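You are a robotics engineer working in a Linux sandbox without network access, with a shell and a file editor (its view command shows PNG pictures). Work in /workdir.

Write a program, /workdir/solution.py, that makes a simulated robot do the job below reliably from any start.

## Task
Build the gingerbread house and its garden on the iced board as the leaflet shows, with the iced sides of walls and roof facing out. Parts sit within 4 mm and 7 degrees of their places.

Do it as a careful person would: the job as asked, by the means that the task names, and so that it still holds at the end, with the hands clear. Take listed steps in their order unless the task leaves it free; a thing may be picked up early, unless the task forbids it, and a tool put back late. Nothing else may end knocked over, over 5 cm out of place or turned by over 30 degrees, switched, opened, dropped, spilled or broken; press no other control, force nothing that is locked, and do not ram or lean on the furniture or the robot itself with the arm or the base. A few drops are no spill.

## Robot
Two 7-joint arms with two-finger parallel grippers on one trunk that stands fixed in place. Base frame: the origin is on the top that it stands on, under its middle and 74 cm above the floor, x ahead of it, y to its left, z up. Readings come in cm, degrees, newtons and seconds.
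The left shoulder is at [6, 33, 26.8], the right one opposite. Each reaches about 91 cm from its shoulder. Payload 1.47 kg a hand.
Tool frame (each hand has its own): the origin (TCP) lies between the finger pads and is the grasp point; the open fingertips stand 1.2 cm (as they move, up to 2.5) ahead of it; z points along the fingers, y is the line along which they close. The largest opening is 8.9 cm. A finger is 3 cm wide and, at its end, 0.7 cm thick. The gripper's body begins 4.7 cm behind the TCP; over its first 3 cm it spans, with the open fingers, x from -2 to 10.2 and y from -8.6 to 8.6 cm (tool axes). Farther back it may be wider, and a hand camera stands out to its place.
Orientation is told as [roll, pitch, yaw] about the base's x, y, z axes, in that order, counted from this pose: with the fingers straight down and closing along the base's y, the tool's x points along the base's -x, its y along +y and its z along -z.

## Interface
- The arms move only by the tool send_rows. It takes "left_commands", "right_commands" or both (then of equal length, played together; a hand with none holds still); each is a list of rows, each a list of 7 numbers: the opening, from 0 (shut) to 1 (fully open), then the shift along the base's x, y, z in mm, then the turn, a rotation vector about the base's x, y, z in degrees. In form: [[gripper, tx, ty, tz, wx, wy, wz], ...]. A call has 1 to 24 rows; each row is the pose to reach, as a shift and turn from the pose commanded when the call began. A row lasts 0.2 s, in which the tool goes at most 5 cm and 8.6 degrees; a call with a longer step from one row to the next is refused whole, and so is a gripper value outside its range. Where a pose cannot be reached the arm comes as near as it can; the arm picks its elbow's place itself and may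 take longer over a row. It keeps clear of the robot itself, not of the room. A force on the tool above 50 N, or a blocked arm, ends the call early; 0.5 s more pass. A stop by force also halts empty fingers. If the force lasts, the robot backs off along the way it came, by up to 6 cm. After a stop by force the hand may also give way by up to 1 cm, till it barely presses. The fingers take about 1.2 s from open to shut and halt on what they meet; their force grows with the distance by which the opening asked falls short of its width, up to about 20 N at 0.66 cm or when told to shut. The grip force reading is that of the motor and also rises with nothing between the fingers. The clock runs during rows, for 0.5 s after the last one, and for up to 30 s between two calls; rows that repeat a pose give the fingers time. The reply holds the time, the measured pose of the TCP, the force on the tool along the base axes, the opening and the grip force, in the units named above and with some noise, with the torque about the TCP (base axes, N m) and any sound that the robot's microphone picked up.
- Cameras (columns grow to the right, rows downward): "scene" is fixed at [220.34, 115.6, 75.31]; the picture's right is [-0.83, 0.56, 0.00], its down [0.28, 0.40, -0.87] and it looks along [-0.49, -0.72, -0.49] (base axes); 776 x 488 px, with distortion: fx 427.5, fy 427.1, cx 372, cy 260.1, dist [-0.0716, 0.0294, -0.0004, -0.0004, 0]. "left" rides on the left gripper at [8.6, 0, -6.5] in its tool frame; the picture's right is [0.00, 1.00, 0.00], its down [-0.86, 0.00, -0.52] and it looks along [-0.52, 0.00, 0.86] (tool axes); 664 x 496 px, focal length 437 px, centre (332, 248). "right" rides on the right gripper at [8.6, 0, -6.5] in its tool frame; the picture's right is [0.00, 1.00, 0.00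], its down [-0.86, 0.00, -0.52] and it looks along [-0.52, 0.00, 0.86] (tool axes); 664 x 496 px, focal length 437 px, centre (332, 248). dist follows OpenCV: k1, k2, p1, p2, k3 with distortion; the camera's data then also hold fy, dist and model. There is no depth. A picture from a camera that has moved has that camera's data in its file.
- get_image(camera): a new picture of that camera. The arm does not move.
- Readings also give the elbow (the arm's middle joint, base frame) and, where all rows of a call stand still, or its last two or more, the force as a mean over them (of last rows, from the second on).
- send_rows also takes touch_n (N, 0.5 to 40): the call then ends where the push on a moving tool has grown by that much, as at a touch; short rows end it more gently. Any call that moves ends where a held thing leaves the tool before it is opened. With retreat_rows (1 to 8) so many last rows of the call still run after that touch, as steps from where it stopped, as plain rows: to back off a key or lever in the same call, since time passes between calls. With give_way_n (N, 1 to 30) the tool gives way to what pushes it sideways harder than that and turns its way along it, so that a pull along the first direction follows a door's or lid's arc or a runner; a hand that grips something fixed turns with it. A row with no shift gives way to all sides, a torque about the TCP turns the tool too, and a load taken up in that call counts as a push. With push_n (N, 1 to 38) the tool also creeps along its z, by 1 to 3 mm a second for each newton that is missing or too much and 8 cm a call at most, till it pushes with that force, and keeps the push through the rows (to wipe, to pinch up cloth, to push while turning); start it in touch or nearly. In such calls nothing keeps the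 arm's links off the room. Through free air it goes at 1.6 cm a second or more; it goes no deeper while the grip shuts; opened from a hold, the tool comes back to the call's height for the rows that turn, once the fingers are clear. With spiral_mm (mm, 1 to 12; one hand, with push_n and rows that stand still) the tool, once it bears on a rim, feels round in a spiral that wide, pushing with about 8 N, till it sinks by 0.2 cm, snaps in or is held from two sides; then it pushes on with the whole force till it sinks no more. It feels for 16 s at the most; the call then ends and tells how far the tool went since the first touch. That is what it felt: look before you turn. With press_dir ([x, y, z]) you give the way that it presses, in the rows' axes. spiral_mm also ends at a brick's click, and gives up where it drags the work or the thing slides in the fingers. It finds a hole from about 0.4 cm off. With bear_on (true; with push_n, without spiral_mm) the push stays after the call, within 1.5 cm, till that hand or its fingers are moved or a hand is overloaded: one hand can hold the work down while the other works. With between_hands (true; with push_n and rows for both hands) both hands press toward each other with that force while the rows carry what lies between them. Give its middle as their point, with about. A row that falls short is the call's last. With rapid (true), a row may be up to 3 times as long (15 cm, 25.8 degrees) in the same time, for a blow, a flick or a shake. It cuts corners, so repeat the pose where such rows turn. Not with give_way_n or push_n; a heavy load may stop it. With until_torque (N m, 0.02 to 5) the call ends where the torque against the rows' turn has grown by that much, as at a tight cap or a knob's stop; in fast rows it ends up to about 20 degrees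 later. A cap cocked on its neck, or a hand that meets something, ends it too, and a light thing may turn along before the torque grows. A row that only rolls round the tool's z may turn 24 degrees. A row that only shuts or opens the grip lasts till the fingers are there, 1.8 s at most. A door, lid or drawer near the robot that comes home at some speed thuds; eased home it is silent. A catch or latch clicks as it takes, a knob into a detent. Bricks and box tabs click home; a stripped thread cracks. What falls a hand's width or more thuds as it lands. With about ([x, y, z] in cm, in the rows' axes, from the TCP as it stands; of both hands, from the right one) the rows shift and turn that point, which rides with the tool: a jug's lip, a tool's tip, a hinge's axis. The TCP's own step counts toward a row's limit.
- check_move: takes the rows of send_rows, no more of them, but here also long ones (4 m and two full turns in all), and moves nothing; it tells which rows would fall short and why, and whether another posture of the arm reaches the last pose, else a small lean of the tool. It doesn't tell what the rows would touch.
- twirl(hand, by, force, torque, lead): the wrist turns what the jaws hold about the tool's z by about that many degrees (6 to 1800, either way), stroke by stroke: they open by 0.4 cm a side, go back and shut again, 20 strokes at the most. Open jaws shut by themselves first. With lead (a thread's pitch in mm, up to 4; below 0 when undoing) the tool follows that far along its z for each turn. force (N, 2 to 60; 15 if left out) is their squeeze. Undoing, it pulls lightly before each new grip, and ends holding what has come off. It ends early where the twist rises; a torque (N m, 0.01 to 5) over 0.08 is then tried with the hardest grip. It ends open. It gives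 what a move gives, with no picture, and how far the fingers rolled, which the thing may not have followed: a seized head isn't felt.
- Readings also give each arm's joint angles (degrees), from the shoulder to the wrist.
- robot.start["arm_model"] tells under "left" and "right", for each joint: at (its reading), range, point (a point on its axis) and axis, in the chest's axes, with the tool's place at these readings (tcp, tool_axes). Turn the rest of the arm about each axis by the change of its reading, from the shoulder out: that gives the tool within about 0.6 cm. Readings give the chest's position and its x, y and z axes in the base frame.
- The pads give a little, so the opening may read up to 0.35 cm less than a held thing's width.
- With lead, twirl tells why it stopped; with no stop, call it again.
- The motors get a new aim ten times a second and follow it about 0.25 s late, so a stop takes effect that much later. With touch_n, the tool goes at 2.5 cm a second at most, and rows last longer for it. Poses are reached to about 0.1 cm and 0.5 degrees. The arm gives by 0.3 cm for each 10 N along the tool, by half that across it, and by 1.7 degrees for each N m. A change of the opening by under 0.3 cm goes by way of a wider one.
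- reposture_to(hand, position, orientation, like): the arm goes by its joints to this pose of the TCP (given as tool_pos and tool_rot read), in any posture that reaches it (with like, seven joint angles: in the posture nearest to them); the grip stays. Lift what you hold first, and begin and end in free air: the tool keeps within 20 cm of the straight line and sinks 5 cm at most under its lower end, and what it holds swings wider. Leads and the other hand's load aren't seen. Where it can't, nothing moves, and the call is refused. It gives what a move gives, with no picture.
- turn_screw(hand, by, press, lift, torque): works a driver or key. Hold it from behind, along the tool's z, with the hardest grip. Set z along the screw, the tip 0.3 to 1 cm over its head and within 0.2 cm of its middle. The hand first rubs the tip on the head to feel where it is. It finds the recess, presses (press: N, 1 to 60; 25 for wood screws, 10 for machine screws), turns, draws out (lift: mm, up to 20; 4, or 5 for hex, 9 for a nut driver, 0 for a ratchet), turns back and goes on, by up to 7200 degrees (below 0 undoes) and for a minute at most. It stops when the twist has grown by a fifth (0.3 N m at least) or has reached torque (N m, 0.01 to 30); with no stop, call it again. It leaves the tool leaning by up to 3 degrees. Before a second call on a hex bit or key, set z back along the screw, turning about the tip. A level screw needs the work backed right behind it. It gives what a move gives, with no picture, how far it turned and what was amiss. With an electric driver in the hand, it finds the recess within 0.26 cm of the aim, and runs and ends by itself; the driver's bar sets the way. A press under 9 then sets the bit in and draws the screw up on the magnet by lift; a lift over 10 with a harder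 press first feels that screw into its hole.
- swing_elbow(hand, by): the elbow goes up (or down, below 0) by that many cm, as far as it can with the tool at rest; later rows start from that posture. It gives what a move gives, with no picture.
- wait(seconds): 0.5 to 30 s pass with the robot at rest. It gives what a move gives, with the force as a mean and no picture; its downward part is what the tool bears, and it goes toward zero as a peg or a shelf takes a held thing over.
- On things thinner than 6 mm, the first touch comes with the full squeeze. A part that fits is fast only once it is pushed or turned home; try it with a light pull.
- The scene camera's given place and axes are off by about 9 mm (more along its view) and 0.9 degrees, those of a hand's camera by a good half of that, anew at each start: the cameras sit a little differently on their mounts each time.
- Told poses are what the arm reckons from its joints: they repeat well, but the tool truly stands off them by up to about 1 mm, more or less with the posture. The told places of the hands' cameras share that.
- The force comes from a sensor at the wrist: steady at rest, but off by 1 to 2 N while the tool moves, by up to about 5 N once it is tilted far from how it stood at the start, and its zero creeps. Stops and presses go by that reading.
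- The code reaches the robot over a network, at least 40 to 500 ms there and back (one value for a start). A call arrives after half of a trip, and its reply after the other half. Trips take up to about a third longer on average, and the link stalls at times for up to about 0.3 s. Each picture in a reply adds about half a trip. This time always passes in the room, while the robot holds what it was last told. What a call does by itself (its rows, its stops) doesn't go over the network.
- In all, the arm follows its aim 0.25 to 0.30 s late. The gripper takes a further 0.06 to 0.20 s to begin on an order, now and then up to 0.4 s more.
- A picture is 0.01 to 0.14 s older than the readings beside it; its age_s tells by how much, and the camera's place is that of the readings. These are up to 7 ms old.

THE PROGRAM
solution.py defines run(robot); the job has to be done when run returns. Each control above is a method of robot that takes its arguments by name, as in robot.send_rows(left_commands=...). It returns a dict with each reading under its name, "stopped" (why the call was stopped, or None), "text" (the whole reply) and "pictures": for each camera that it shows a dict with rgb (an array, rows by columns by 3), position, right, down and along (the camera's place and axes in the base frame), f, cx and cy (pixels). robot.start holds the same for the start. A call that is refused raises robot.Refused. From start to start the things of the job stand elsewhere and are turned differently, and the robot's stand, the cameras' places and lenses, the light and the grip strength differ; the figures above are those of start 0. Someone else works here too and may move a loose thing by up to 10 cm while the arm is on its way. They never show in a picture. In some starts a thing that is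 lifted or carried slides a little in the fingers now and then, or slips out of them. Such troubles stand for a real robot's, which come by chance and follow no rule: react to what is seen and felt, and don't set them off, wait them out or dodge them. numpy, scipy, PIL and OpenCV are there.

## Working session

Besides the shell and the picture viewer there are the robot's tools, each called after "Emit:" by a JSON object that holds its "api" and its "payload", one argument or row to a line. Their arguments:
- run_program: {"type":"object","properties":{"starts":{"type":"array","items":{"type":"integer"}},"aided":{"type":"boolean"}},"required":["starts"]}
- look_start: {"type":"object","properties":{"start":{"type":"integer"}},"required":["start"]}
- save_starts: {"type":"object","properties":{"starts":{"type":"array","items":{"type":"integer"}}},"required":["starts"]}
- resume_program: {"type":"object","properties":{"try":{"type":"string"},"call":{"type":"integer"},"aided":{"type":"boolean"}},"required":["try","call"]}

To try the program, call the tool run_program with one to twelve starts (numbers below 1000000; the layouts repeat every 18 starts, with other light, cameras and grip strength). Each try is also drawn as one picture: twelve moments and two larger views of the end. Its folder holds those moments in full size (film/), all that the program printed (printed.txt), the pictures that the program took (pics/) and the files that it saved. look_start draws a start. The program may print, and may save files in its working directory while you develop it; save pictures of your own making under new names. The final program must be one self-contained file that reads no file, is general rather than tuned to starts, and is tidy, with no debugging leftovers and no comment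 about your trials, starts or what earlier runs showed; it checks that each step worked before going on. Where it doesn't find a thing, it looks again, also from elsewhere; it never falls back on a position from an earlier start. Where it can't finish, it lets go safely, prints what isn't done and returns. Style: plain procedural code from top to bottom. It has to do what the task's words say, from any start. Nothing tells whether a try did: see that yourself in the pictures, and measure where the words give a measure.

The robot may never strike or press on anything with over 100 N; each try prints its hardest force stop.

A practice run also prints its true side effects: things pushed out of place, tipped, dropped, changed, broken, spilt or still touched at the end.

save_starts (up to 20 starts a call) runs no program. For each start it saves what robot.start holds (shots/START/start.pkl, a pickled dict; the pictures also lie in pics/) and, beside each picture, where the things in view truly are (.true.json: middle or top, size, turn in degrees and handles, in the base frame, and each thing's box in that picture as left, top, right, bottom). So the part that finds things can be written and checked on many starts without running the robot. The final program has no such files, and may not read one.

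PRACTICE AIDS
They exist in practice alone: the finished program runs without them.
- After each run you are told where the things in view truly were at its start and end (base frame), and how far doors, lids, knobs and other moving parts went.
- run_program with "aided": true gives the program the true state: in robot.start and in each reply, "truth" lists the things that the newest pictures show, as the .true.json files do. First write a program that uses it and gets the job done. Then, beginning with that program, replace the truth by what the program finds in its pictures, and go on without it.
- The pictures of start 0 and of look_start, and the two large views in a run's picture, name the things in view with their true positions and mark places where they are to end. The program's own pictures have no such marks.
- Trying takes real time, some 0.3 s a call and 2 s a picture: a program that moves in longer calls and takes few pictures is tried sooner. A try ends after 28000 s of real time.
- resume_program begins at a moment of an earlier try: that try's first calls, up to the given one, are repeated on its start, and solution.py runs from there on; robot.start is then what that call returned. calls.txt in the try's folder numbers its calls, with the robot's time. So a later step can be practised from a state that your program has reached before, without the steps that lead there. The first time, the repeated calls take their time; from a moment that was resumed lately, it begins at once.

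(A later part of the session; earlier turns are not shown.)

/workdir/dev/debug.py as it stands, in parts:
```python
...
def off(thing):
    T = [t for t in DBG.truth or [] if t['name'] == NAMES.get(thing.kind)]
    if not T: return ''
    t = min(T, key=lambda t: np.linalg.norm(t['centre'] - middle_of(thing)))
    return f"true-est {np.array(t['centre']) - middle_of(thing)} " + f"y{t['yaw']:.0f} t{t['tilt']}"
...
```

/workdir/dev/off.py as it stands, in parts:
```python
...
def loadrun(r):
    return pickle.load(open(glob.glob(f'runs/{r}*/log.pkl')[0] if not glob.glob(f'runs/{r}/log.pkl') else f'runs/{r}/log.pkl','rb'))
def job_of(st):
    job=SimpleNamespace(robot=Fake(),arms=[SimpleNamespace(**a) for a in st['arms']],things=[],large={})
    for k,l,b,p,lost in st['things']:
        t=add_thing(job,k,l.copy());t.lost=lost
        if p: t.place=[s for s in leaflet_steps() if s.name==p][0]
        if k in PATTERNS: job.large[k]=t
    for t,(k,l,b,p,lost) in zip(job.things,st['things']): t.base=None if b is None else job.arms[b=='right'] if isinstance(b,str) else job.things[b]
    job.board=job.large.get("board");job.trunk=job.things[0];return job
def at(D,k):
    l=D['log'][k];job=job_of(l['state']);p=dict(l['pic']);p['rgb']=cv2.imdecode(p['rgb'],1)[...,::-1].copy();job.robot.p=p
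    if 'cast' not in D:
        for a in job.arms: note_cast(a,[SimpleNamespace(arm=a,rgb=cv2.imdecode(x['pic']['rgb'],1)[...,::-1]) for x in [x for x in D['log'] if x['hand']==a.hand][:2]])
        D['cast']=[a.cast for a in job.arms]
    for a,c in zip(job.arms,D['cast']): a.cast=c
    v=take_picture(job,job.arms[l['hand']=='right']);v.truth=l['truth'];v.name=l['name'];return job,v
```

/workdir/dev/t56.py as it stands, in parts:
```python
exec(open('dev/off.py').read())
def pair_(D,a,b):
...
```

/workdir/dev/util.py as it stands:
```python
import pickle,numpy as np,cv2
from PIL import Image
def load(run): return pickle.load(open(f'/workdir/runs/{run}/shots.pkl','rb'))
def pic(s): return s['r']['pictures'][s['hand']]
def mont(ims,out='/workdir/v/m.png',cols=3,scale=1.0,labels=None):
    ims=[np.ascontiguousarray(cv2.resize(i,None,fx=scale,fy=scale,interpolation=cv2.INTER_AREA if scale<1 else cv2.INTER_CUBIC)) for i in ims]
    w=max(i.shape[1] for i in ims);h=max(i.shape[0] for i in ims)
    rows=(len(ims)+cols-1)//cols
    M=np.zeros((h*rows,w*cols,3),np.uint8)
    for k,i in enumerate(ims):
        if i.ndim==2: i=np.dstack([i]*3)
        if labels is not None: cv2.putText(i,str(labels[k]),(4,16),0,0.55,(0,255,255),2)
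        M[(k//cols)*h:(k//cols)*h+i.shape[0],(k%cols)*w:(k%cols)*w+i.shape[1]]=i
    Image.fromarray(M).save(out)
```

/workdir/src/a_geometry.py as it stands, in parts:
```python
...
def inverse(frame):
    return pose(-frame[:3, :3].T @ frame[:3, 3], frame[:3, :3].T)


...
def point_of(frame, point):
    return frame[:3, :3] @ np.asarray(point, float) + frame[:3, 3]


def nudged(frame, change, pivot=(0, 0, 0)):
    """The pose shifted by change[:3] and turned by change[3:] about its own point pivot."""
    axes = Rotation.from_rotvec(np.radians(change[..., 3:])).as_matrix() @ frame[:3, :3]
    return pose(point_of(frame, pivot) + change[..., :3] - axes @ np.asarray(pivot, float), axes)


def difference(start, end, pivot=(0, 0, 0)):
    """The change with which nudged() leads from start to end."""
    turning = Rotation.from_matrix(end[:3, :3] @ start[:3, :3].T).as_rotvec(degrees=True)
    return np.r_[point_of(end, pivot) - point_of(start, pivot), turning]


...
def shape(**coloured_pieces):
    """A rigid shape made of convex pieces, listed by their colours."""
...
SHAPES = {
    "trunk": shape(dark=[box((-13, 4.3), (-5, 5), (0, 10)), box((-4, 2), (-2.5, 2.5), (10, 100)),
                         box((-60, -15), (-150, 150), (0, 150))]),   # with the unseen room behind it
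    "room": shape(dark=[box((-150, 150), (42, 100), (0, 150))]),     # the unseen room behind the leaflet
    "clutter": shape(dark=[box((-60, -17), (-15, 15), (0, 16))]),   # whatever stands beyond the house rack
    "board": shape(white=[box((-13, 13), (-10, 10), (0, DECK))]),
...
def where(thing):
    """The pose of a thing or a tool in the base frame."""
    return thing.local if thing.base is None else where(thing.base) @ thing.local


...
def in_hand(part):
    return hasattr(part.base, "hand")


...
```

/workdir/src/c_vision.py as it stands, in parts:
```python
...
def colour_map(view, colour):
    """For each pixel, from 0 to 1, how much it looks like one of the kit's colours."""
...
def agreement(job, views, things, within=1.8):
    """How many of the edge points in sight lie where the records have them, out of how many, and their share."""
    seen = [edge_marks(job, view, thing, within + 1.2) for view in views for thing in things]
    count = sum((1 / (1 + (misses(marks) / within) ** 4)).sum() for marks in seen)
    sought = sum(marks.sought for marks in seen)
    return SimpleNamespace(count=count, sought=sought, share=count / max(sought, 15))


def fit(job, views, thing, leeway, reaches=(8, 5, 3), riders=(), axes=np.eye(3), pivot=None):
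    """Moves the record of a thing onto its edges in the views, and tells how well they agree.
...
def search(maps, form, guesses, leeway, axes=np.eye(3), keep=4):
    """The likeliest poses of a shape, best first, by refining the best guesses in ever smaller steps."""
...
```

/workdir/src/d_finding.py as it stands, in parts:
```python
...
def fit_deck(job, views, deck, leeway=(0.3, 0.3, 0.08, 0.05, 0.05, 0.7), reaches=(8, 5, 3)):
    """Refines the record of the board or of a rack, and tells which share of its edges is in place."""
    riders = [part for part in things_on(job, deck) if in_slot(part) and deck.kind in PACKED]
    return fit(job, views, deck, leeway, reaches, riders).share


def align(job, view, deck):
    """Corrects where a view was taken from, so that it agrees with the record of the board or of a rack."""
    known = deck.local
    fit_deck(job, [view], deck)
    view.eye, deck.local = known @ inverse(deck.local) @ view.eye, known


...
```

View /workdir/v/m.png

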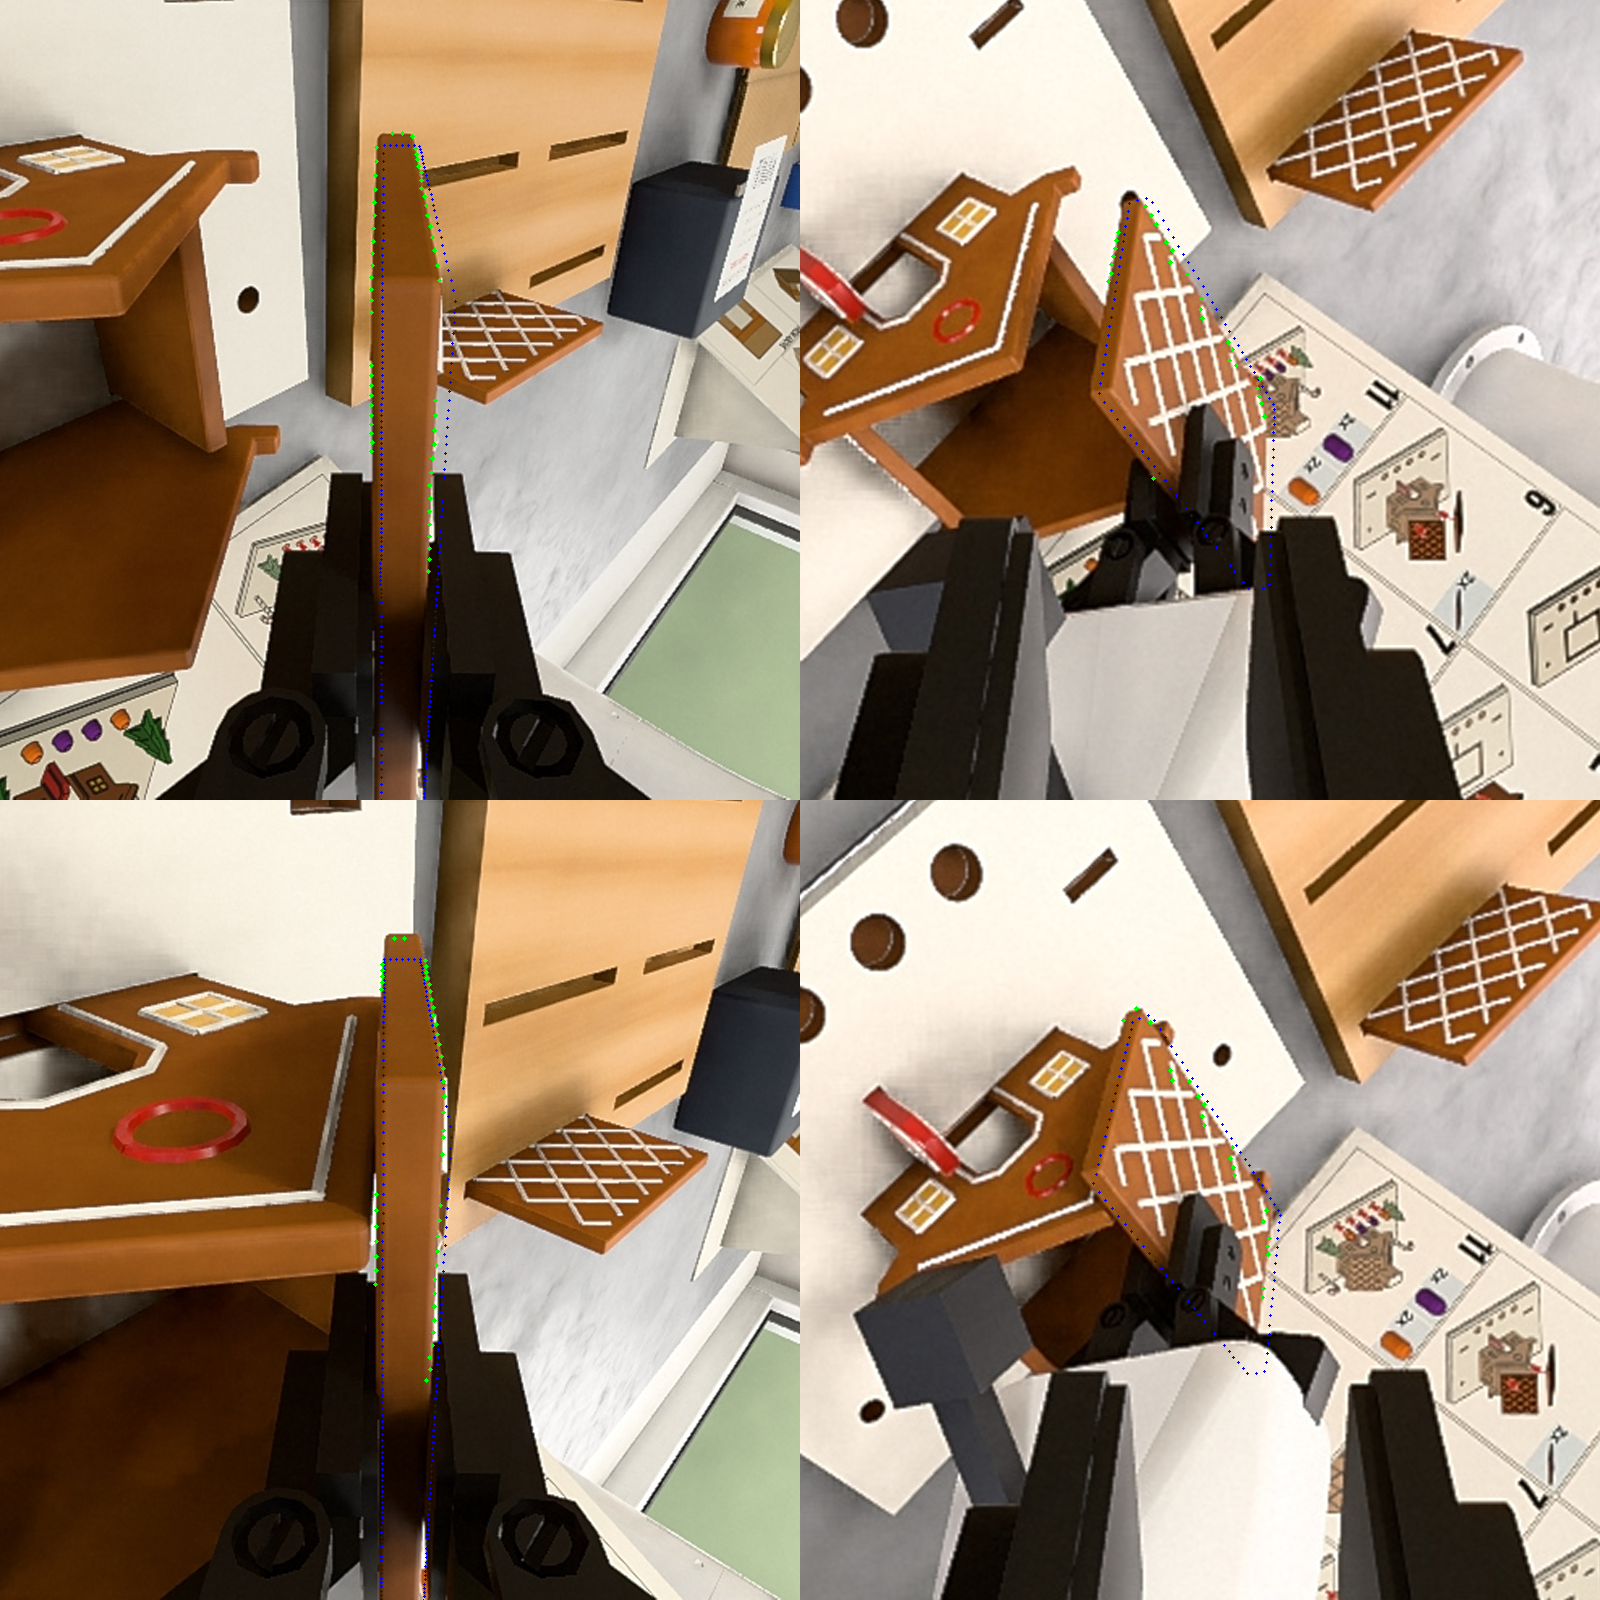

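```bash
cd /workdir && rm cache/g?.pkl && cat > dev/t57.py <<'EOF'
exec(open('dev/off.py').read())
import re
def pair_(D,a,b):
    job,v=at(D,a);j2,v2=at(D,b);v2.arm=job.arms[v2.arm.hand=='right'];return job,[v,v2]
out=[]
for r in sys.argv[3:]:
    D=loadrun(r);cur=[]
    for l in open(f'runs/{r}/log.txt'):
        if 'next_move' in l: cur=[];seen=None
        m=re.search(r'  hold \[(\d+), (\d+)\]',l)
        if m:
            a,b=map(int,m.groups())
            kind=[t[0] for t in D['log'][a]['state']['things'] if isinstance(t[2],str)][0]
            if kind==sys.argv[2]: cur.append((a,b))
        m=re.search(r'stop send_rows \w+ (\[[^]]*\])',l)
        if m: tcp=np.array(eval(m.group(1)))
        m=re.search(r'seen_at .* \[(\d+), (\d+)\] \S+ \[([^]]*)\]',l)
        if m: seen=(int(m.group(1)),np.array(m.group(3).split(),float))
        if 'FILL' in l and cur and seen:
            j=job_of(D['log'][seen[0]]['state'])
            p=[t for t in j.things if t.kind==sys.argv[2] and t.base is j.board and t.place is None][0]
            final=nudged(where(p),seen[1]*(1,1,1,0,0,0),p.shape.middle)
            for n,(a,b) in enumerate(cur):
                job,views=pair_(D,a,b)
                part=[t for t in job.things if in_hand(t)][0]
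                for v in views: colour_map(v,'ink');v.maps={k:v.maps[k] for k in('brown','ink','white','green')}
                for t in job.things: t.shape=None;t.place=None
                for v in views:
                    for h in v.hands: h.shape=SimpleNamespace(pieces=h.shape.pieces)
                job.robot=None
                low=abs(where(part.base)[2,3]-tcp[2])<1.2
                pickle.dump((r,n,low,job,views,part,point_of(inverse(final),tcp),seen[1]),open(f'cache/{sys.argv[1]}_{r}_{a:03}.pkl','wb'))
            cur=[]
EOF
R=($(cd runs; ls -d 03[367]_start* | grep -v start74)); (OMP_NUM_THREADS=1 python3 dev/t57.py roof roof ${R[@]:0:12} & OMP_NUM_THREADS=1 python3 dev/t57.py roof roof ${R[@]:12}; wait); ls cache | wc -l; du -sh cache
cat > dev/t58.py <<'EOF'
exec(open('dev/off.py').read())
rows=[]
V={'old':(0.12,0,0.05,0,0.7,0),'y.04':(0.12,0.04,0.05,0,0.7,0),'y.1':(0.12,0.1,0.05,0,0.7,0),'y+r':(0.12,0.1,0.05,0.7,0.7,0.7)}
for f in sorted(glob.glob('cache/roof_*')):
    r,n,low,job,views,part,true,seen=pickle.load(open(f,'rb'))
    for t in job.things: t.shape=SHAPES[t.kind]
    if n==0: first=part.local
    fit_deck(job, views[:1], job.board);align(job, views[1], job.board)
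    axes=where(part.base)[:3,:3];o=[];e=[inverse(first)[0,3]-true[0]]
    for name,lee in V.items():
        part.local=first
        fit(job,views,part,lee,(6,4,3),axes=axes)
        A=[agreement(job,[v],[part]) for v in views];d=difference(first,part.local,part.shape.middle)
        e.append(e[0]-d[:3]@first[:3,0])
        o.append(f"{e[-1]:+.2f} {A[0].share:.1f} {A[1].share:.1f} y{d[1]:+.2f} z{d[:3]@first[:3,2]:+.2f} r{d[4]:+.1f}"+(f' {d[3]:+.1f} {d[5]:+.1f}' if lee[3] else ''))
    print(f[11:-4].replace('_start','/'),n,'low' if low else 'up ',f'prior {e[0]:+.2f} |',' | '.join(o[:1]+o[2:]));rows.append([low]+e)
rows=np.array(rows)
for low in(0,1): x=rows[rows[:,0]==low,1:];print(low,np.sqrt((x**2).mean(0)).round(3).tolist(),np.abs(x).max(0))
EOF
OMP_NUM_THREADS=1 python3 dev/t58.py > v/t58.txt; grep -v low v/t58.txt
```

```text
98
589M	cache
033/56_060 0 up  prior +0.10 | +0.47 0.3 0.0 y-0.00 z+0.03 r+0.5 | -0.11 0.8 0.4 y-0.15 z+0.07 r+0.7 | -0.09 0.9 0.4 y-0.17 z+0.06 r+0.9 +0.0 +0.3
033/56_063 2 up  prior +0.10 | +0.24 0.4 0.1 y-0.00 z+0.06 r+1.1 | -0.08 0.8 0.4 y-0.12 z+0.01 r+0.5 | -0.08 0.8 0.5 y-0.11 z+0.08 r+0.7 -0.4 +0.1
033/56_071 0 up  prior +0.21 | +0.01 0.5 0.9 y+0.00 z-0.05 r+0.2 | +0.06 0.8 0.8 y-0.07 z-0.05 r+0.4 | +0.02 0.9 1.0 y-0.00 z-0.06 r+0.0 -0.6 -0.4
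033/60_089 0 up  prior -0.01 | -0.02 0.9 0.9 y+0.00 z+0.16 r+0.5 | -0.00 1.0 0.9 y+0.05 z+0.14 r+0.9 | -0.01 1.0 0.9 y+0.07 z+0.15 r+0.8 -0.2 -0.3
033/60_096 0 up  prior -0.08 | -0.22 0.8 1.0 y+0.00 z-0.03 r-0.7 | -0.22 0.9 1.0 y-0.03 z+0.01 r-0.4 | -0.23 1.0 1.0 y-0.03 z+0.04 r-0.3 -0.2 +0.0
033/60_097 1 up  prior -0.08 | -0.16 0.7 0.9 y-0.00 z-0.02 r+0.8 | -0.15 0.7 0.9 y+0.01 z-0.02 r+0.8 | -0.15 0.7 0.9 y+0.00 z-0.02 r+0.8 -0.2 -0.2
033/61_066 0 up  prior +0.41 | +0.48 0.5 0.0 y-0.00 z-0.07 r-0.2 | +0.11 0.9 0.3 y-0.10 z+0.06 r+0.7 | +0.10 0.9 0.3 y-0.10 z+0.02 r+0.6 +0.5 -0.2
033/61_069 2 up  prior +0.41 | +0.12 0.8 0.3 y+0.00 z-0.09 r+0.3 | +0.10 0.9 0.3 y-0.04 z-0.01 r+0.6 | +0.11 0.9 0.3 y-0.03 z+0.02 r+0.6 -0.3 -0.0
033/61_071 3 up  prior +0.41 | +0.15 0.7 0.2 y-0.00 z-0.09 r+0.1 | +0.11 0.9 0.3 y-0.06 z-0.00 r+0.6 | +0.12 0.9 0.2 y-0.05 z+0.02 r+0.5 -0.3 -0.1
033/61_077 0 up  prior -0.50 | -0.61 0.6 0.9 y+0.00 z-0.05 r-0.2 | -0.63 0.7 0.9 y+0.07 z-0.04 r-0.2 | -0.65 0.9 1.0 y+0.15 z-0.04 r-0.3 -0.2 -1.2
033/65_062 0 up  prior +0.07 | +0.01 0.9 0.9 y-0.00 z+0.01 r+0.0 | +0.00 0.9 0.9 y+0.01 z+0.01 r+0.0 | +0.04 0.9 0.9 y-0.04 z+0.02 r-0.1 +0.1 +0.6
033/65_069 0 up  prior +0.21 | -0.08 0.7 0.8 y-0.00 z+0.06 r+0.2 | -0.04 0.9 0.8 y-0.04 z+0.05 r+0.1 | -0.01 1.0 0.9 y-0.10 z+0.05 r+0.1 +0.7 +0.4
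033/68_064 0 up  prior +0.23 | +0.10 0.1 0.9 y-0.00 z+0.05 r-0.1 | -0.02 0.7 0.7 y-0.13 z+0.02 r+0.6 | -0.00 1.0 0.7 y-0.18 z+0.04 r+0.3 +0.5 +0.6
033/68_071 0 up  prior +0.05 | +0.08 0.9 0.9 y-0.00 z+0.13 r-0.4 | +0.07 0.9 0.9 y+0.04 z+0.14 r-0.3 | +0.07 0.9 0.9 y+0.06 z+0.14 r-0.3 -0.4 -0.3
033/69_064 0 up  prior -0.09 | +0.08 0.6 0.7 y+0.00 z+0.11 r-0.4 | +0.08 1.0 0.7 y+0.06 z+0.12 r-0.5 | +0.08 0.9 0.7 y+0.05 z+0.12 r-0.5 +0.1 +0.1
033/69_071 0 up  prior +0.29 | +0.03 0.9 0.8 y-0.00 z-0.11 r-0.1 | +0.05 1.0 0.9 y-0.04 z-0.06 r-0.1 | +0.05 1.0 0.9 y-0.03 z-0.05 r-0.1 -0.0 -0.1
033/71_062 0 up  prior +0.10 | -0.05 0.3 1.0 y-0.00 z+0.09 r+0.0 | -0.04 0.6 1.0 y-0.11 z+0.13 r+0.1 | -0.05 0.7 1.0 y-0.05 z+0.10 r+0.1 -0.4 -0.2
033/71_069 0 up  prior +0.27 | -0.15 0.1 0.8 y-0.00 z+0.15 r+0.2 | -0.05 0.8 0.9 y-0.17 z+0.11 r+0.2 | -0.06 0.8 0.9 y-0.14 z+0.12 r+0.2 -0.5 +0.0
036/72_074 0 up  prior +0.25 | +0.08 1.0 0.5 y-0.00 z+0.06 r+0.6 | +0.09 1.0 0.5 y-0.01 z+0.04 r+0.5 | +0.10 1.0 0.5 y-0.02 z+0.04 r+0.5 +0.1 +0.1
036/72_081 0 up  prior +0.25 | -0.02 0.4 0.9 y+0.00 z-0.08 r-0.5 | +0.02 0.9 0.9 y+0.11 z+0.09 r+0.1 | +0.02 0.9 0.9 y+0.10 z+0.08 r+0.2 +0.3 +0.2
036/75_066 0 up  prior +0.27 | -0.04 0.8 0.2 y-0.00 z+0.11 r+0.1 | -0.01 0.9 0.3 y-0.04 z+0.05 r-0.1 | +0.03 1.0 0.4 y-0.10 z+0.07 r+0.5 +0.9 +0.1
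036/75_073 0 up  prior -0.16 | -0.16 1.0 0.9 y-0.00 z-0.00 r-0.2 | -0.16 1.0 0.9 y+0.00 z-0.00 r-0.2 | -0.17 1.0 0.9 y+0.04 z+0.00 r-0.4 -0.3 -0.3
036/77_074 0 up  prior +0.21 | +0.06 0.9 0.3 y+0.00 z+0.04 r+0.7 | +0.04 1.0 0.3 y-0.03 z+0.05 r+0.7 | +0.07 1.0 0.4 y-0.07 z+0.05 r+0.5 +0.6 +0.1
036/77_081 0 up  prior +0.20 | -0.08 0.8 0.9 y-0.00 z-0.08 r-0.9 | -0.10 1.0 0.9 y+0.04 z-0.08 r-0.6 | -0.10 1.0 0.9 y+0.07 z-0.04 r-0.5 -0.4 -0.2
036/78_070 0 up  prior +0.01 | -0.01 1.0 0.8 y-0.00 z+0.08 r+0.0 | -0.01 1.0 0.8 y+0.00 z+0.08 r+0.0 | -0.00 1.0 0.8 y-0.01 z+0.06 r+0.3 -0.7 +0.3
036/78_071 1 up  prior +0.01 | +0.00 1.0 0.8 y-0.00 z+0.11 r+0.1 | -0.00 1.0 0.8 y-0.01 z+0.10 r+0.1 | +0.01 1.0 0.8 y-0.02 z+0.08 r+0.3 -0.5 +0.2
036/78_079 0 up  prior -0.01 | -0.17 0.9 1.0 y+0.00 z+0.01 r-0.3 | -0.17 0.9 1.0 y+0.03 z+0.09 r+0.1 | -0.17 1.0 1.0 y+0.01 z+0.06 r+0.2 -0.1 +0.4
036/80_062 0 up  prior +0.12 | -0.03 0.3 0.5 y-0.00 z+0.11 r+0.0 | +0.01 0.9 0.5 y-0.10 z+0.07 r+0.3 | -0.00 0.8 0.5 y-0.09 z+0.07 r+0.4 -0.4 +0.2
036/80_069 0 up  prior +0.18 | -0.06 0.9 0.8 y+0.00 z+0.02 r-0.3 | -0.07 0.9 0.8 y+0.02 z+0.02 r-0.3 | -0.08 0.9 0.9 y+0.03 z+0.02 r-0.4 +0.2 -0.3
036/81_060 0 up  prior +0.19 | -0.01 0.8 0.3 y-0.00 z+0.12 r+0.5 | +0.01 1.0 0.3 y-0.04 z+0.04 r+0.6 | +0.04 1.0 0.3 y-0.05 z+0.03 r+0.7 +0.3 -0.0
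036/81_067 0 up  prior +0.20 | -0.05 0.8 0.8 y+0.00 z-0.13 r-0.7 | -0.09 1.0 0.9 y+0.04 z-0.06 r-0.1 | -0.10 1.0 0.8 y+0.03 z-0.07 r+0.1 -0.1 +0.2
036/85_064 0 up  prior +0.09 | -0.03 0.4 0.9 y+0.00 z+0.00 r-0.1 | -0.08 0.8 0.9 y-0.12 z+0.02 r+0.2 | -0.08 0.9 0.9 y-0.11 z+0.01 r+0.2 -0.0 -0.2
036/85_071 0 up  prior +0.18 | +0.02 0.8 0.8 y-0.00 z+0.07 r-0.2 | +0.00 0.9 0.8 y+0.03 z+0.08 r-0.1 | -0.02 1.0 0.8 y+0.08 z+0.07 r-0.0 -0.6 -0.3
036/88_088 0 up  prior +0.22 | +0.03 0.1 0.9 y-0.00 z+0.07 r+0.2 | +0.04 0.8 0.9 y-0.13 z+0.13 r+0.2 | +0.03 0.8 1.0 y-0.06 z+0.10 r+0.3 -0.7 -0.3
036/88_095 0 up  prior +0.19 | -0.13 0.0 0.8 y-0.00 z+0.17 r+0.2 | +0.02 0.9 0.9 y-0.18 z+0.16 r+0.1 | +0.01 0.9 0.9 y-0.16 z+0.17 r+0.2 -0.3 -0.1
037/73_060 0 up  prior +0.11 | +0.13 0.4 0.3 y+0.00 z+0.02 r+0.5 | +0.02 0.9 0.2 y-0.14 z+0.00 r+0.4 | +0.04 1.0 0.2 y-0.14 z+0.03 r+0.3 -0.5 +0.1
037/73_067 0 up  prior -0.10 | -0.31 0.9 0.9 y+0.00 z+0.02 r-0.3 | -0.32 1.0 0.9 y-0.01 z+0.00 r-0.3 | -0.32 1.0 0.9 y-0.02 z-0.01 r-0.3 +0.2 +0.0
037/76_064 0 up  prior +0.29 | +0.02 0.9 0.3 y+0.00 z+0.07 r+0.4 | +0.03 0.9 0.3 y-0.02 z+0.06 r+0.5 | +0.04 1.0 0.4 y-0.07 z+0.04 r+0.6 +0.8 +0.0
037/76_071 0 up  prior +0.31 | +0.06 0.6 0.9 y+0.00 z-0.06 r+0.1 | +0.03 0.9 0.9 y+0.04 z-0.06 r+0.1 | +0.01 0.9 1.0 y+0.08 z-0.07 r+0.0 -0.5 -0.1
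037/79_068 0 up  prior +0.18 | +0.03 0.2 0.5 y-0.00 z+0.01 r+0.2 | +0.01 0.9 0.4 y-0.10 z-0.04 r+0.7 | +0.03 0.9 0.4 y-0.13 z-0.04 r+0.5 +0.4 +0.1
037/79_075 0 up  prior +0.15 | +0.04 0.8 0.7 y+0.00 z-0.03 r-0.2 | +0.04 0.8 0.7 y-0.01 z-0.03 r-0.2 | +0.01 0.8 0.8 y+0.06 z-0.03 r-0.5 -0.7 -0.5
037/82_064 0 up  prior +0.09 | -0.03 0.9 0.3 y+0.00 z+0.00 r+0.3 | +0.01 1.0 0.4 y-0.03 z+0.02 r+0.7 | -0.00 0.9 0.4 y-0.04 z-0.00 r+0.6 +0.2 +0.1
037/82_071 0 up  prior +0.21 | -0.01 0.7 0.9 y-0.00 z-0.04 r-0.6 | -0.01 0.9 0.9 y+0.04 z+0.01 r-0.3 | -0.02 0.9 0.9 y+0.03 z-0.00 r-0.3 +0.3 -0.0
037/84_060 0 up  prior +0.15 | +0.33 0.3 0.0 y-0.00 z-0.01 r+0.4 | -0.04 0.8 0.3 y-0.15 z+0.08 r+1.0 | -0.09 0.8 0.3 y-0.15 z+0.06 r+0.7 +0.4 -0.2
037/84_067 0 up  prior +0.22 | +0.12 1.0 0.8 y+0.00 z-0.00 r-0.0 | +0.12 1.0 0.8 y-0.00 z-0.01 r-0.0 | +0.11 1.0 0.9 y-0.01 z+0.02 r+0.2 -0.3 +0.3
037/86_070 0 up  prior -0.20 | +0.13 0.0 0.9 y-0.00 z-0.02 r+0.1 | -0.19 0.9 0.7 y+0.17 z+0.05 r-0.1 | -0.19 0.9 0.6 y+0.19 z+0.05 r-0.0 -0.3 +0.0
037/86_077 0 up  prior -0.34 | -0.19 0.8 0.8 y-0.00 z-0.05 r-0.4 | -0.19 0.9 0.8 y-0.01 z-0.05 r-0.4 | -0.24 0.9 0.9 y+0.05 z-0.06 r-0.6 -0.1 -0.8
037/87_062 0 up  prior -0.01 | +0.00 0.9 0.8 y-0.00 z+0.05 r-0.3 | +0.01 0.9 0.8 y+0.02 z+0.06 r-0.3 | -0.01 0.9 0.8 y-0.02 z+0.05 r-0.3 +0.4 +0.2
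037/87_069 0 up  prior +0.31 | -0.01 0.7 0.8 y+0.00 z-0.03 r-0.7 | -0.00 1.0 0.7 y+0.05 z+0.02 r-0.3 | -0.00 1.0 0.8 y+0.04 z+0.01 r-0.2 +0.0 +0.1
037/87_072 2 up  prior +0.31 | +0.01 0.6 0.8 y+0.00 z-0.01 r-0.4 | +0.01 1.0 0.7 y+0.07 z+0.05 r-0.3 | +0.01 1.0 0.7 y+0.04 z+0.02 r-0.2 +0.5 -0.0
0 [0.22, 0.17, 0.129, 0.129, 0.134] [0.5  0.61 0.63 0.63 0.65]
1 [0.213, 0.135, 0.136, 0.137, 0.143] [0.5  0.64 0.64 0.64 0.66]
```

```bash
cd /workdir && for r in 033_start61 037_start73 033_start60; do echo == $r; awk '/FILL left roof/{f=1;next} f{print} /FILL chimney/{exit}' runs/$r/log.txt | grep -E "fit |hold|push|next_move" | head -24| cut -c1-150; grep "agree inspect roof" runs/$r/log.txt | cut -c20-100 | head -8; done; grep low v/t58.txt | cut -c1-110
```

```text
== 033_start61
[365 640s/1013 p74] next_move ===== right roof right roof right w 0.70 0.50 4.10 5.08 gap 2.10 1.20 hover 2.20
[369 646s/1021 p75]   fit fit_deck house rack [75] 119/130 [-0.03  0.08  0.1  -0.01  0.08  0.07] 
[394 683s/1068 p77]   fit fit_deck board [77] 20/24 [ 0.   -0.08 -0.01 -0.   -0.    0.07] 
[394 683s/1068 p77]   fit fit_deck board [76] 130/141 [ 0.02  0.1   0.03 -0.   -0.01  0.07] 
[394 683s/1068 p77]   hold [77, 76] 54/94 67/76 [-0.11  0.08 -0.19] 
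[398 691s/1077 p77] push_home True [-0.02  0.08 -0.1 ]
[400 691s/1080 p79]   fit fit_deck board [78] 5/6 [-0.01 -0.    0.    0.    0.    0.09] 
[400 691s/1080 p79]   fit fit_deck board [79] 130/132 [ 0.01  0.1  -0.01  0.   -0.01  0.  ] 
[400 691s/1081 p79]   hold [78, 79] 18/39 59/63 [-0.04 -0.02 -0.18] 
[406 699s/1092 p81]   fit fit_deck board [80] 5/5 [ 0.02  0.   -0.   -0.   -0.   -0.09] 
[406 699s/1092 p81]   fit fit_deck board [81] 130/132 [ 0.01  0.11 -0.    0.   -0.01 -0.  ] 
[406 699s/1092 p81]   fit seen_at roof [80, 81] 91/115 [-0.04 -0.07 -0.1  -0.36 -1.13  1.2 ] 
[406 699s/1093 p81] next_move ===== chimney chimney left w 2.56 0.00 0.00 0.60 gap 3.96 3.96 hover 2.20
[410 707s/1100 p82]   fit still_there chimney [82] 92/97 [ 0.03 -0.04 -0.    0.   -0.    0.1 ] 
[443 764s/1173 p95]   fit settle chimney [94, 95] 176/204 [-0.   -0.02  0.02  0.01 -0.01  0.03] 
[443 764s/1174 p95] next_move ===== chimney chimney left w 2.56 0.00 0.00 0.83 gap 3.96 3.96 hover 2.20 cpu 9.4
[446 773s/1182 p96]   fit still_there chimney [96] 92/97 [-0.02  0.03 -0.   -0.   -0.   -0.09] 
[459 799s/1236 p99]   fit fit_deck board [99] 74/74 [-0.    0.05 -0.03  0.01 -0.   -0.04] 
[459 799s/1236 p99]   fit fit_deck board [98] 41/49 [ 0.02 -0.03  0.   -0.    0.   -0.22] 
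[459 799s/1236 p99]   hold [99, 98] 24/27 39/41 [-0.04  0.42 -0.34] 
[468 812s/1274 p99] push_home True [ 0.02 -0.08  0.1 ]
[470 812s/1280 p101]   fit fit_deck board [100] 64/64 [ 0.03  0.04 -0.01  0.   -0.   -0.01] 
[470 812s/1280 p101]   fit fit_deck board [101] 42/50 [-0.01 -0.08  0.05 -0.01  0.01 -0.13] 
[470 812s/1280 p101]   hold [100, 101] 13/13 0/2 [0.13 0.03 0.03] 
22]   agree inspect roof [221, 222] 30/44
22]   agree inspect roof [221, 222] 60/63
== 037_start73
[310 578s/829 p64] next_move ===== right roof right roof left w 0.70 0.00 3.63 4.34 gap 2.10 1.20 hover 2.20
[316 591s/840 p65]   fit fit_deck house rack [65] 180/190 [-0.02 -0.12  0.13  0.01  0.1  -0.  ] 
[344 641s/898 p67]   fit fit_deck board [67] 26/27 [ 0.   -0.1   0.03  0.    0.   -0.11] 
[344 641s/899 p67]   fit fit_deck board [66] 132/133 [-0.07  0.02 -0.   -0.   -0.    0.09] 
[344 641s/899 p67]   hold [67, 66] 71/76 45/48 [-0.24 -0.02 -0.3 ] 
[352 655s/912 p67] push_home True [-0.02 -0.   -0.08]
[354 655s/915 p69]   fit fit_deck board [68] 17/17 [ 0.01  0.02 -0.01 -0.    0.   -0.06] 
[354 655s/916 p69]   fit fit_deck board [69] 131/133 [-0.08 -0.01  0.02 -0.   -0.    0.15] 
[354 655s/916 p69]   hold [68, 69] 47/52 16/20 [-0.03  0.02 -0.36] 
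[360 664s/928 p71]   fit fit_deck board [70] 9/9 [-0.05  0.01  0.   -0.   -0.   -0.27] 
[360 664s/928 p71]   fit fit_deck board [71] 132/133 [-0.08 -0.01  0.01 -0.   -0.    0.16] 
[360 664s/928 p71]   fit seen_at roof [70, 71] 51/96 [-0.1  -0.01 -0.05 -0.18  0.13  0.1 ] 
[360 664s/929 p71] next_move ===== chimney chimney left w 2.56 0.50 0.50 1.25 gap 3.96 3.96 hover 2.20
[363 669s/934 p72]   fit still_there chimney [72] 93/99 [ 0.02 -0.04  0.    0.    0.    0.34] 
[375 696s/969 p75]   fit fit_deck board [75] 39/39 [ 0.01  0.    0.03  0.   -0.   -0.05] 
[375 696s/969 p75]   fit fit_deck board [74] 121/121 [-0.03 -0.02  0.   -0.    0.    0.15] 
[375 696s/969 p75]   hold [75, 74] 75/76 23/29 [-0.09  0.03  0.31] 
[381 707s/984 p75] push_home True [ 0.04 -0.03 -0.03]
[383 707s/988 p77]   fit fit_deck board [76] 37/38 [-0.01 -0.06  0.02  0.   -0.    0.13] 
[383 707s/988 p77]   fit fit_deck board [77] 121/121 [-0.02  0.04 -0.01 -0.01  0.    0.02] 
[383 707s/988 p77]   hold [76, 77] 38/39 0/0 [-0.12 -0.01 -0.79] 
[390 720s/1002 p79]   fit fit_deck board [78] 47/48 [-0.03  0.04 -0.01  0.    0.   -0.13] 
[390 720s/1002 p79]   fit fit_deck board [79] 121/121 [-0.02  0.04 -0.02 -0.    0.    0.02] 
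[390 720s/1002 p79]   fit seen_at chimney [78, 79] 43/45 [-0.01 -0.06 -0.03 -0.08  0.14 -0.23] 
1]   agree inspect roof [190, 191] 74/86
1]   agree inspect roof [190, 191] 28/47
== 033_start60
[404 680s/1099 p93] next_move ===== right roof right roof left w 0.70 0.00 3.63 4.10 gap 2.10 1.20 hover 2.20
[408 686s/1108 p94]   fit fit_deck house rack [94] 143/147 [ 0.03 -0.26  0.12 -0.02  0.08  0.03] 
[428 720s/1158 p96]   fit fit_deck board [96] 16/16 [ 0.   -0.02 -0.01 -0.   -0.    0.1 ] 
[428 720s/1158 p96]   fit fit_deck board [95] 122/122 [-0.12  0.03 -0.05 -0.    0.01 -0.07] 
[428 720s/1159 p96]   hold [96, 95] 55/65 45/47 [-0.19  0.03 -0.77] 
[433 729s/1170 p96] push_home True [ 0.06  0.01 -0.07]
[435 729s/1173 p98]   fit fit_deck board [97] 13/13 [ 0.   -0.03 -0.    0.   -0.    0.02] 
[435 729s/1173 p98]   fit fit_deck board [98] 122/122 [-0.13  0.03 -0.04 -0.    0.01 -0.09] 
[435 729s/1173 p98]   hold [97, 98] 17/28 15/16 [0.01 0.02 0.37] 
[441 738s/1190 p100]   fit fit_deck board [99] 8/8 [-0.01  0.   -0.    0.   -0.   -0.03] 
[441 738s/1190 p100]   fit fit_deck board [100] 122/122 [-0.14  0.03 -0.03 -0.    0.01 -0.09] 
[441 738s/1190 p100]   fit seen_at roof [99, 100] 55/97 [-0.03 -0.01 -0.03  0.05 -0.75 -0.62] 
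[465 776s/1253 p109]   fit settle chimney [108, 109] 1/6 [-0.14 -0.49  0.   -0.   -0.    4.29] 
[485 815s/1362 p117]   fit settle chimney [116, 117] 4/11 [ 0.01 -0.01 -0.    0.    0.   -0.04] 
[489 823s/1385 p119]   fit settle chimney [118, 119] 0/65 [0. 0. 0. 0. 0. 0.] 
[489 823s/1385 p119] next_move ===== chimney NONE cpu 17.8
[513 866s/1503 p128]   fit settle chimney [127, 128] 66/77 [-0.    0.01  0.    0.    0.   -0.02] 
[513 866s/1545 p128] next_move ===== chimney NONE cpu 48.6
9]   agree inspect roof [218, 219] 45/63
9]   agree inspect roof [218, 219] 64/71
1]   agree inspect roof [220, 221] 78/92
1]   agree inspect roof [220, 221] 37/48
033/56_061 1 low prior +0.10 | -0.11 0.6 0.3 y-0.00 z-0.03 r+0.7 | -0.15 0.9 0.4 y-0.06 z+0.03 r-0.1 | -0.12 0
033/56_072 1 low prior +0.21 | +0.04 0.7 0.9 y+0.00 z+0.06 r-0.7 | +0.05 0.7 1.0 y-0.01 z+0.04 r-0.5 | +0.03 0
033/60_090 1 low prior -0.01 | +0.00 0.8 0.8 y+0.00 z+0.13 r+0.4 | -0.00 0.8 0.9 y-0.01 z+0.13 r+0.5 | -0.00 0
033/61_067 1 low prior +0.41 | +0.12 0.7 0.2 y+0.00 z-0.09 r+0.2 | +0.13 0.9 0.2 y-0.06 z-0.03 r-0.1 | +0.16 0
033/61_078 1 low prior -0.50 | -0.64 0.5 0.9 y-0.00 z+0.01 r-0.4 | -0.64 0.5 0.9 y+0.01 z+0.01 r-0.4 | -0.66 0
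033/65_063 1 low prior +0.07 | -0.03 0.3 0.9 y+0.00 z+0.02 r-0.2 | -0.00 0.9 0.9 y-0.07 z+0.01 r-0.3 | +0.04 0
033/65_070 1 low prior +0.21 | -0.05 0.3 0.9 y+0.00 z-0.01 r-0.8 | +0.01 0.9 0.9 y-0.09 z-0.00 r-0.6 | +0.02 0
033/68_065 1 low prior +0.23 | +0.07 0.3 0.7 y+0.00 z-0.01 r+0.2 | +0.03 0.4 0.7 y-0.10 z-0.01 r+0.2 | +0.04 0
033/68_072 1 low prior +0.05 | +0.07 0.9 0.9 y+0.00 z+0.13 r-0.5 | +0.08 0.8 0.9 y-0.02 z+0.10 r-0.7 | +0.08 0
033/69_065 1 low prior -0.09 | -0.03 0.6 0.7 y+0.00 z+0.10 r-0.4 | -0.03 0.9 0.7 y+0.03 z+0.10 r-0.3 | -0.03 0
033/69_072 1 low prior +0.29 | +0.05 0.9 0.6 y-0.00 z-0.03 r+0.1 | +0.07 0.9 0.6 y-0.03 z-0.03 r+0.2 | +0.07 1
033/71_063 1 low prior +0.10 | +0.01 0.2 1.0 y+0.00 z+0.07 r+0.1 | +0.02 0.6 1.0 y-0.13 z+0.09 r+0.1 | +0.01 0
033/71_070 1 low prior +0.27 | -0.11 0.2 0.7 y-0.00 z+0.05 r-1.3 | -0.04 0.6 0.9 y-0.17 z+0.04 r-0.7 | -0.04 0
036/72_075 1 low prior +0.25 | -0.01 0.8 0.3 y+0.00 z-0.02 r+0.4 | +0.06 0.9 0.5 y-0.03 z-0.01 r+0.3 | +0.03 1
036/72_082 1 low prior +0.25 | +0.01 0.6 0.9 y+0.00 z-0.16 r-0.7 | +0.04 0.7 0.9 y+0.05 z-0.04 r-0.2 | +0.01 1
036/75_067 1 low prior +0.27 | +0.00 0.5 0.3 y-0.00 z+0.02 r+0.4 | +0.08 0.9 0.3 y-0.07 z+0.03 r+0.2 | +0.07 0
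036/75_074 1 low prior -0.16 | -0.11 0.5 0.9 y-0.00 z-0.03 r-1.1 | -0.14 0.9 0.9 y+0.06 z+0.01 r-0.7 | -0.17 1
036/77_075 1 low prior +0.21 | +0.03 0.8 0.3 y-0.00 z+0.04 r+0.6 | +0.04 0.9 0.3 y-0.04 z+0.04 r+0.5 | +0.05 1
036/77_082 1 low prior +0.20 | -0.04 0.8 0.7 y-0.00 z-0.04 r-0.6 | -0.06 0.8 0.8 y+0.02 z-0.04 r-0.7 | -0.06 0
036/78_073 2 low prior +0.01 | -0.01 0.9 0.9 y-0.00 z+0.10 r-0.3 | -0.01 0.9 0.9 y+0.01 z+0.10 r-0.3 | -0.02 1
036/78_080 1 low prior -0.01 | -0.14 0.8 0.9 y+0.00 z+0.01 r-0.0 | -0.15 0.8 0.9 y-0.00 z-0.01 r-0.1 | -0.17 1
036/80_063 1 low prior +0.12 | -0.01 0.5 0.6 y+0.00 z+0.03 r+0.3 | -0.01 0.8 0.7 y-0.06 z+0.02 r+0.1 | +0.03 0
036/80_070 1 low prior +0.18 | -0.06 0.7 0.7 y-0.00 z+0.03 r-0.4 | -0.05 0.8 0.8 y+0.01 z+0.03 r-0.4 | -0.10 0
036/81_061 1 low prior +0.19 | +0.00 0.8 0.3 y-0.00 z-0.02 r+0.0 | +0.03 0.9 0.3 y-0.01 z-0.01 r+0.0 | +0.03 0
036/81_068 1 low prior +0.20 | -0.05 0.8 0.9 y-0.00 z-0.14 r-0.3 | -0.08 1.0 0.9 y+0.05 z-0.09 r-0.1 | -0.10 1
036/85_065 1 low prior +0.09 | +0.14 0.3 0.8 y-0.00 z-0.01 r-0.1 | +0.04 0.7 0.9 y-0.10 z+0.02 r-0.0 | +0.03 0
036/85_072 1 low prior +0.18 | +0.08 0.5 0.8 y-0.00 z-0.03 r-1.0 | +0.02 0.9 0.9 y+0.07 z-0.02 r-0.7 | +0.03 0
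036/88_089 1 low prior +0.22 | -0.02 0.0 1.0 y+0.00 z+0.06 r+0.1 | -0.00 0.7 0.9 y-0.19 z+0.09 r+0.1 | -0.01 0
036/88_096 1 low prior +0.19 | +0.05 0.1 0.5 y-0.00 z+0.01 r-1.4 | +0.10 0.8 0.8 y-0.15 z+0.01 r-0.8 | +0.11 0
037/73_061 1 low prior +0.11 | +0.03 0.4 0.1 y-0.00 z+0.02 r+0.6 | -0.06 0.8 0.2 y-0.11 z+0.02 r+0.5 | -0.02 0
037/73_068 1 low prior -0.10 | -0.32 0.9 0.8 y+0.00 z-0.01 r-0.5 | -0.32 0.9 0.8 y-0.01 z-0.03 r-0.5 | -0.32 0
037/76_065 1 low prior +0.29 | -0.04 0.7 0.4 y-0.00 z-0.00 r+0.1 | -0.00 0.9 0.4 y-0.04 z+0.01 r+0.2 | +0.03 1
037/76_072 1 low prior +0.31 | +0.02 0.7 0.9 y+0.00 z-0.04 r+0.1 | -0.01 0.9 0.9 y+0.03 z-0.02 r+0.1 | +0.02 0
037/79_069 1 low prior +0.18 | +0.01 0.4 0.1 y+0.00 z-0.01 r+1.0 | -0.01 0.9 0.1 y-0.08 z-0.01 r+0.4 | -0.00 1
037/79_076 1 low prior +0.15 | +0.03 0.2 0.8 y+0.00 z+0.02 r-0.3 | -0.02 0.8 0.8 y+0.10 z+0.01 r-0.3 | -0.03 0
037/82_065 1 low prior +0.09 | -0.04 0.9 0.4 y+0.00 z+0.00 r-0.1 | -0.04 0.9 0.4 y+0.00 z+0.00 r-0.1 | -0.03 1
037/82_072 1 low prior +0.21 | -0.01 0.7 0.8 y-0.00 z-0.04 r-0.6 | -0.03 0.8 0.8 y+0.02 z-0.02 r-0.7 | -0.04 1
037/84_061 1 low prior +0.15 | +0.10 0.4 0.1 y+0.00 z-0.01 r+0.6 | -0.14 0.7 0.2 y-0.11 z+0.02 r-0.3 | -0.11 0
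037/84_068 1 low prior +0.22 | +0.12 0.9 0.8 y+0.00 z-0.04 r-0.2 | +0.12 0.9 0.8 y-0.00 z-0.04 r-0.2 | +0.09 0
037/86_071 1 low prior -0.20 | -0.19 0.2 0.6 y+0.00 z+0.00 r+0.2 | -0.18 0.9 0.7 y+0.11 z+0.00 r-0.2 | -0.18 1
037/86_078 1 low prior -0.34 | -0.28 0.6 0.6 y+0.00 z-0.02 r+0.1 | -0.29 0.7 0.7 y+0.04 z-0.02 r+0.2 | -0.31 0
037/87_063 1 low prior -0.01 | -0.05 0.8 0.7 y-0.00 z+0.05 r-0.2 | -0.06 0.9 0.7 y+0.02 z+0.05 r-0.2 | -0.08 1
037/87_070 1 low prior +0.31 | -0.00 0.4 0.8 y+0.00 z-0.08 r-0.1 | -0.00 0.9 0.8 y+0.08 z-0.02 r-0.3 | -0.01 1
```

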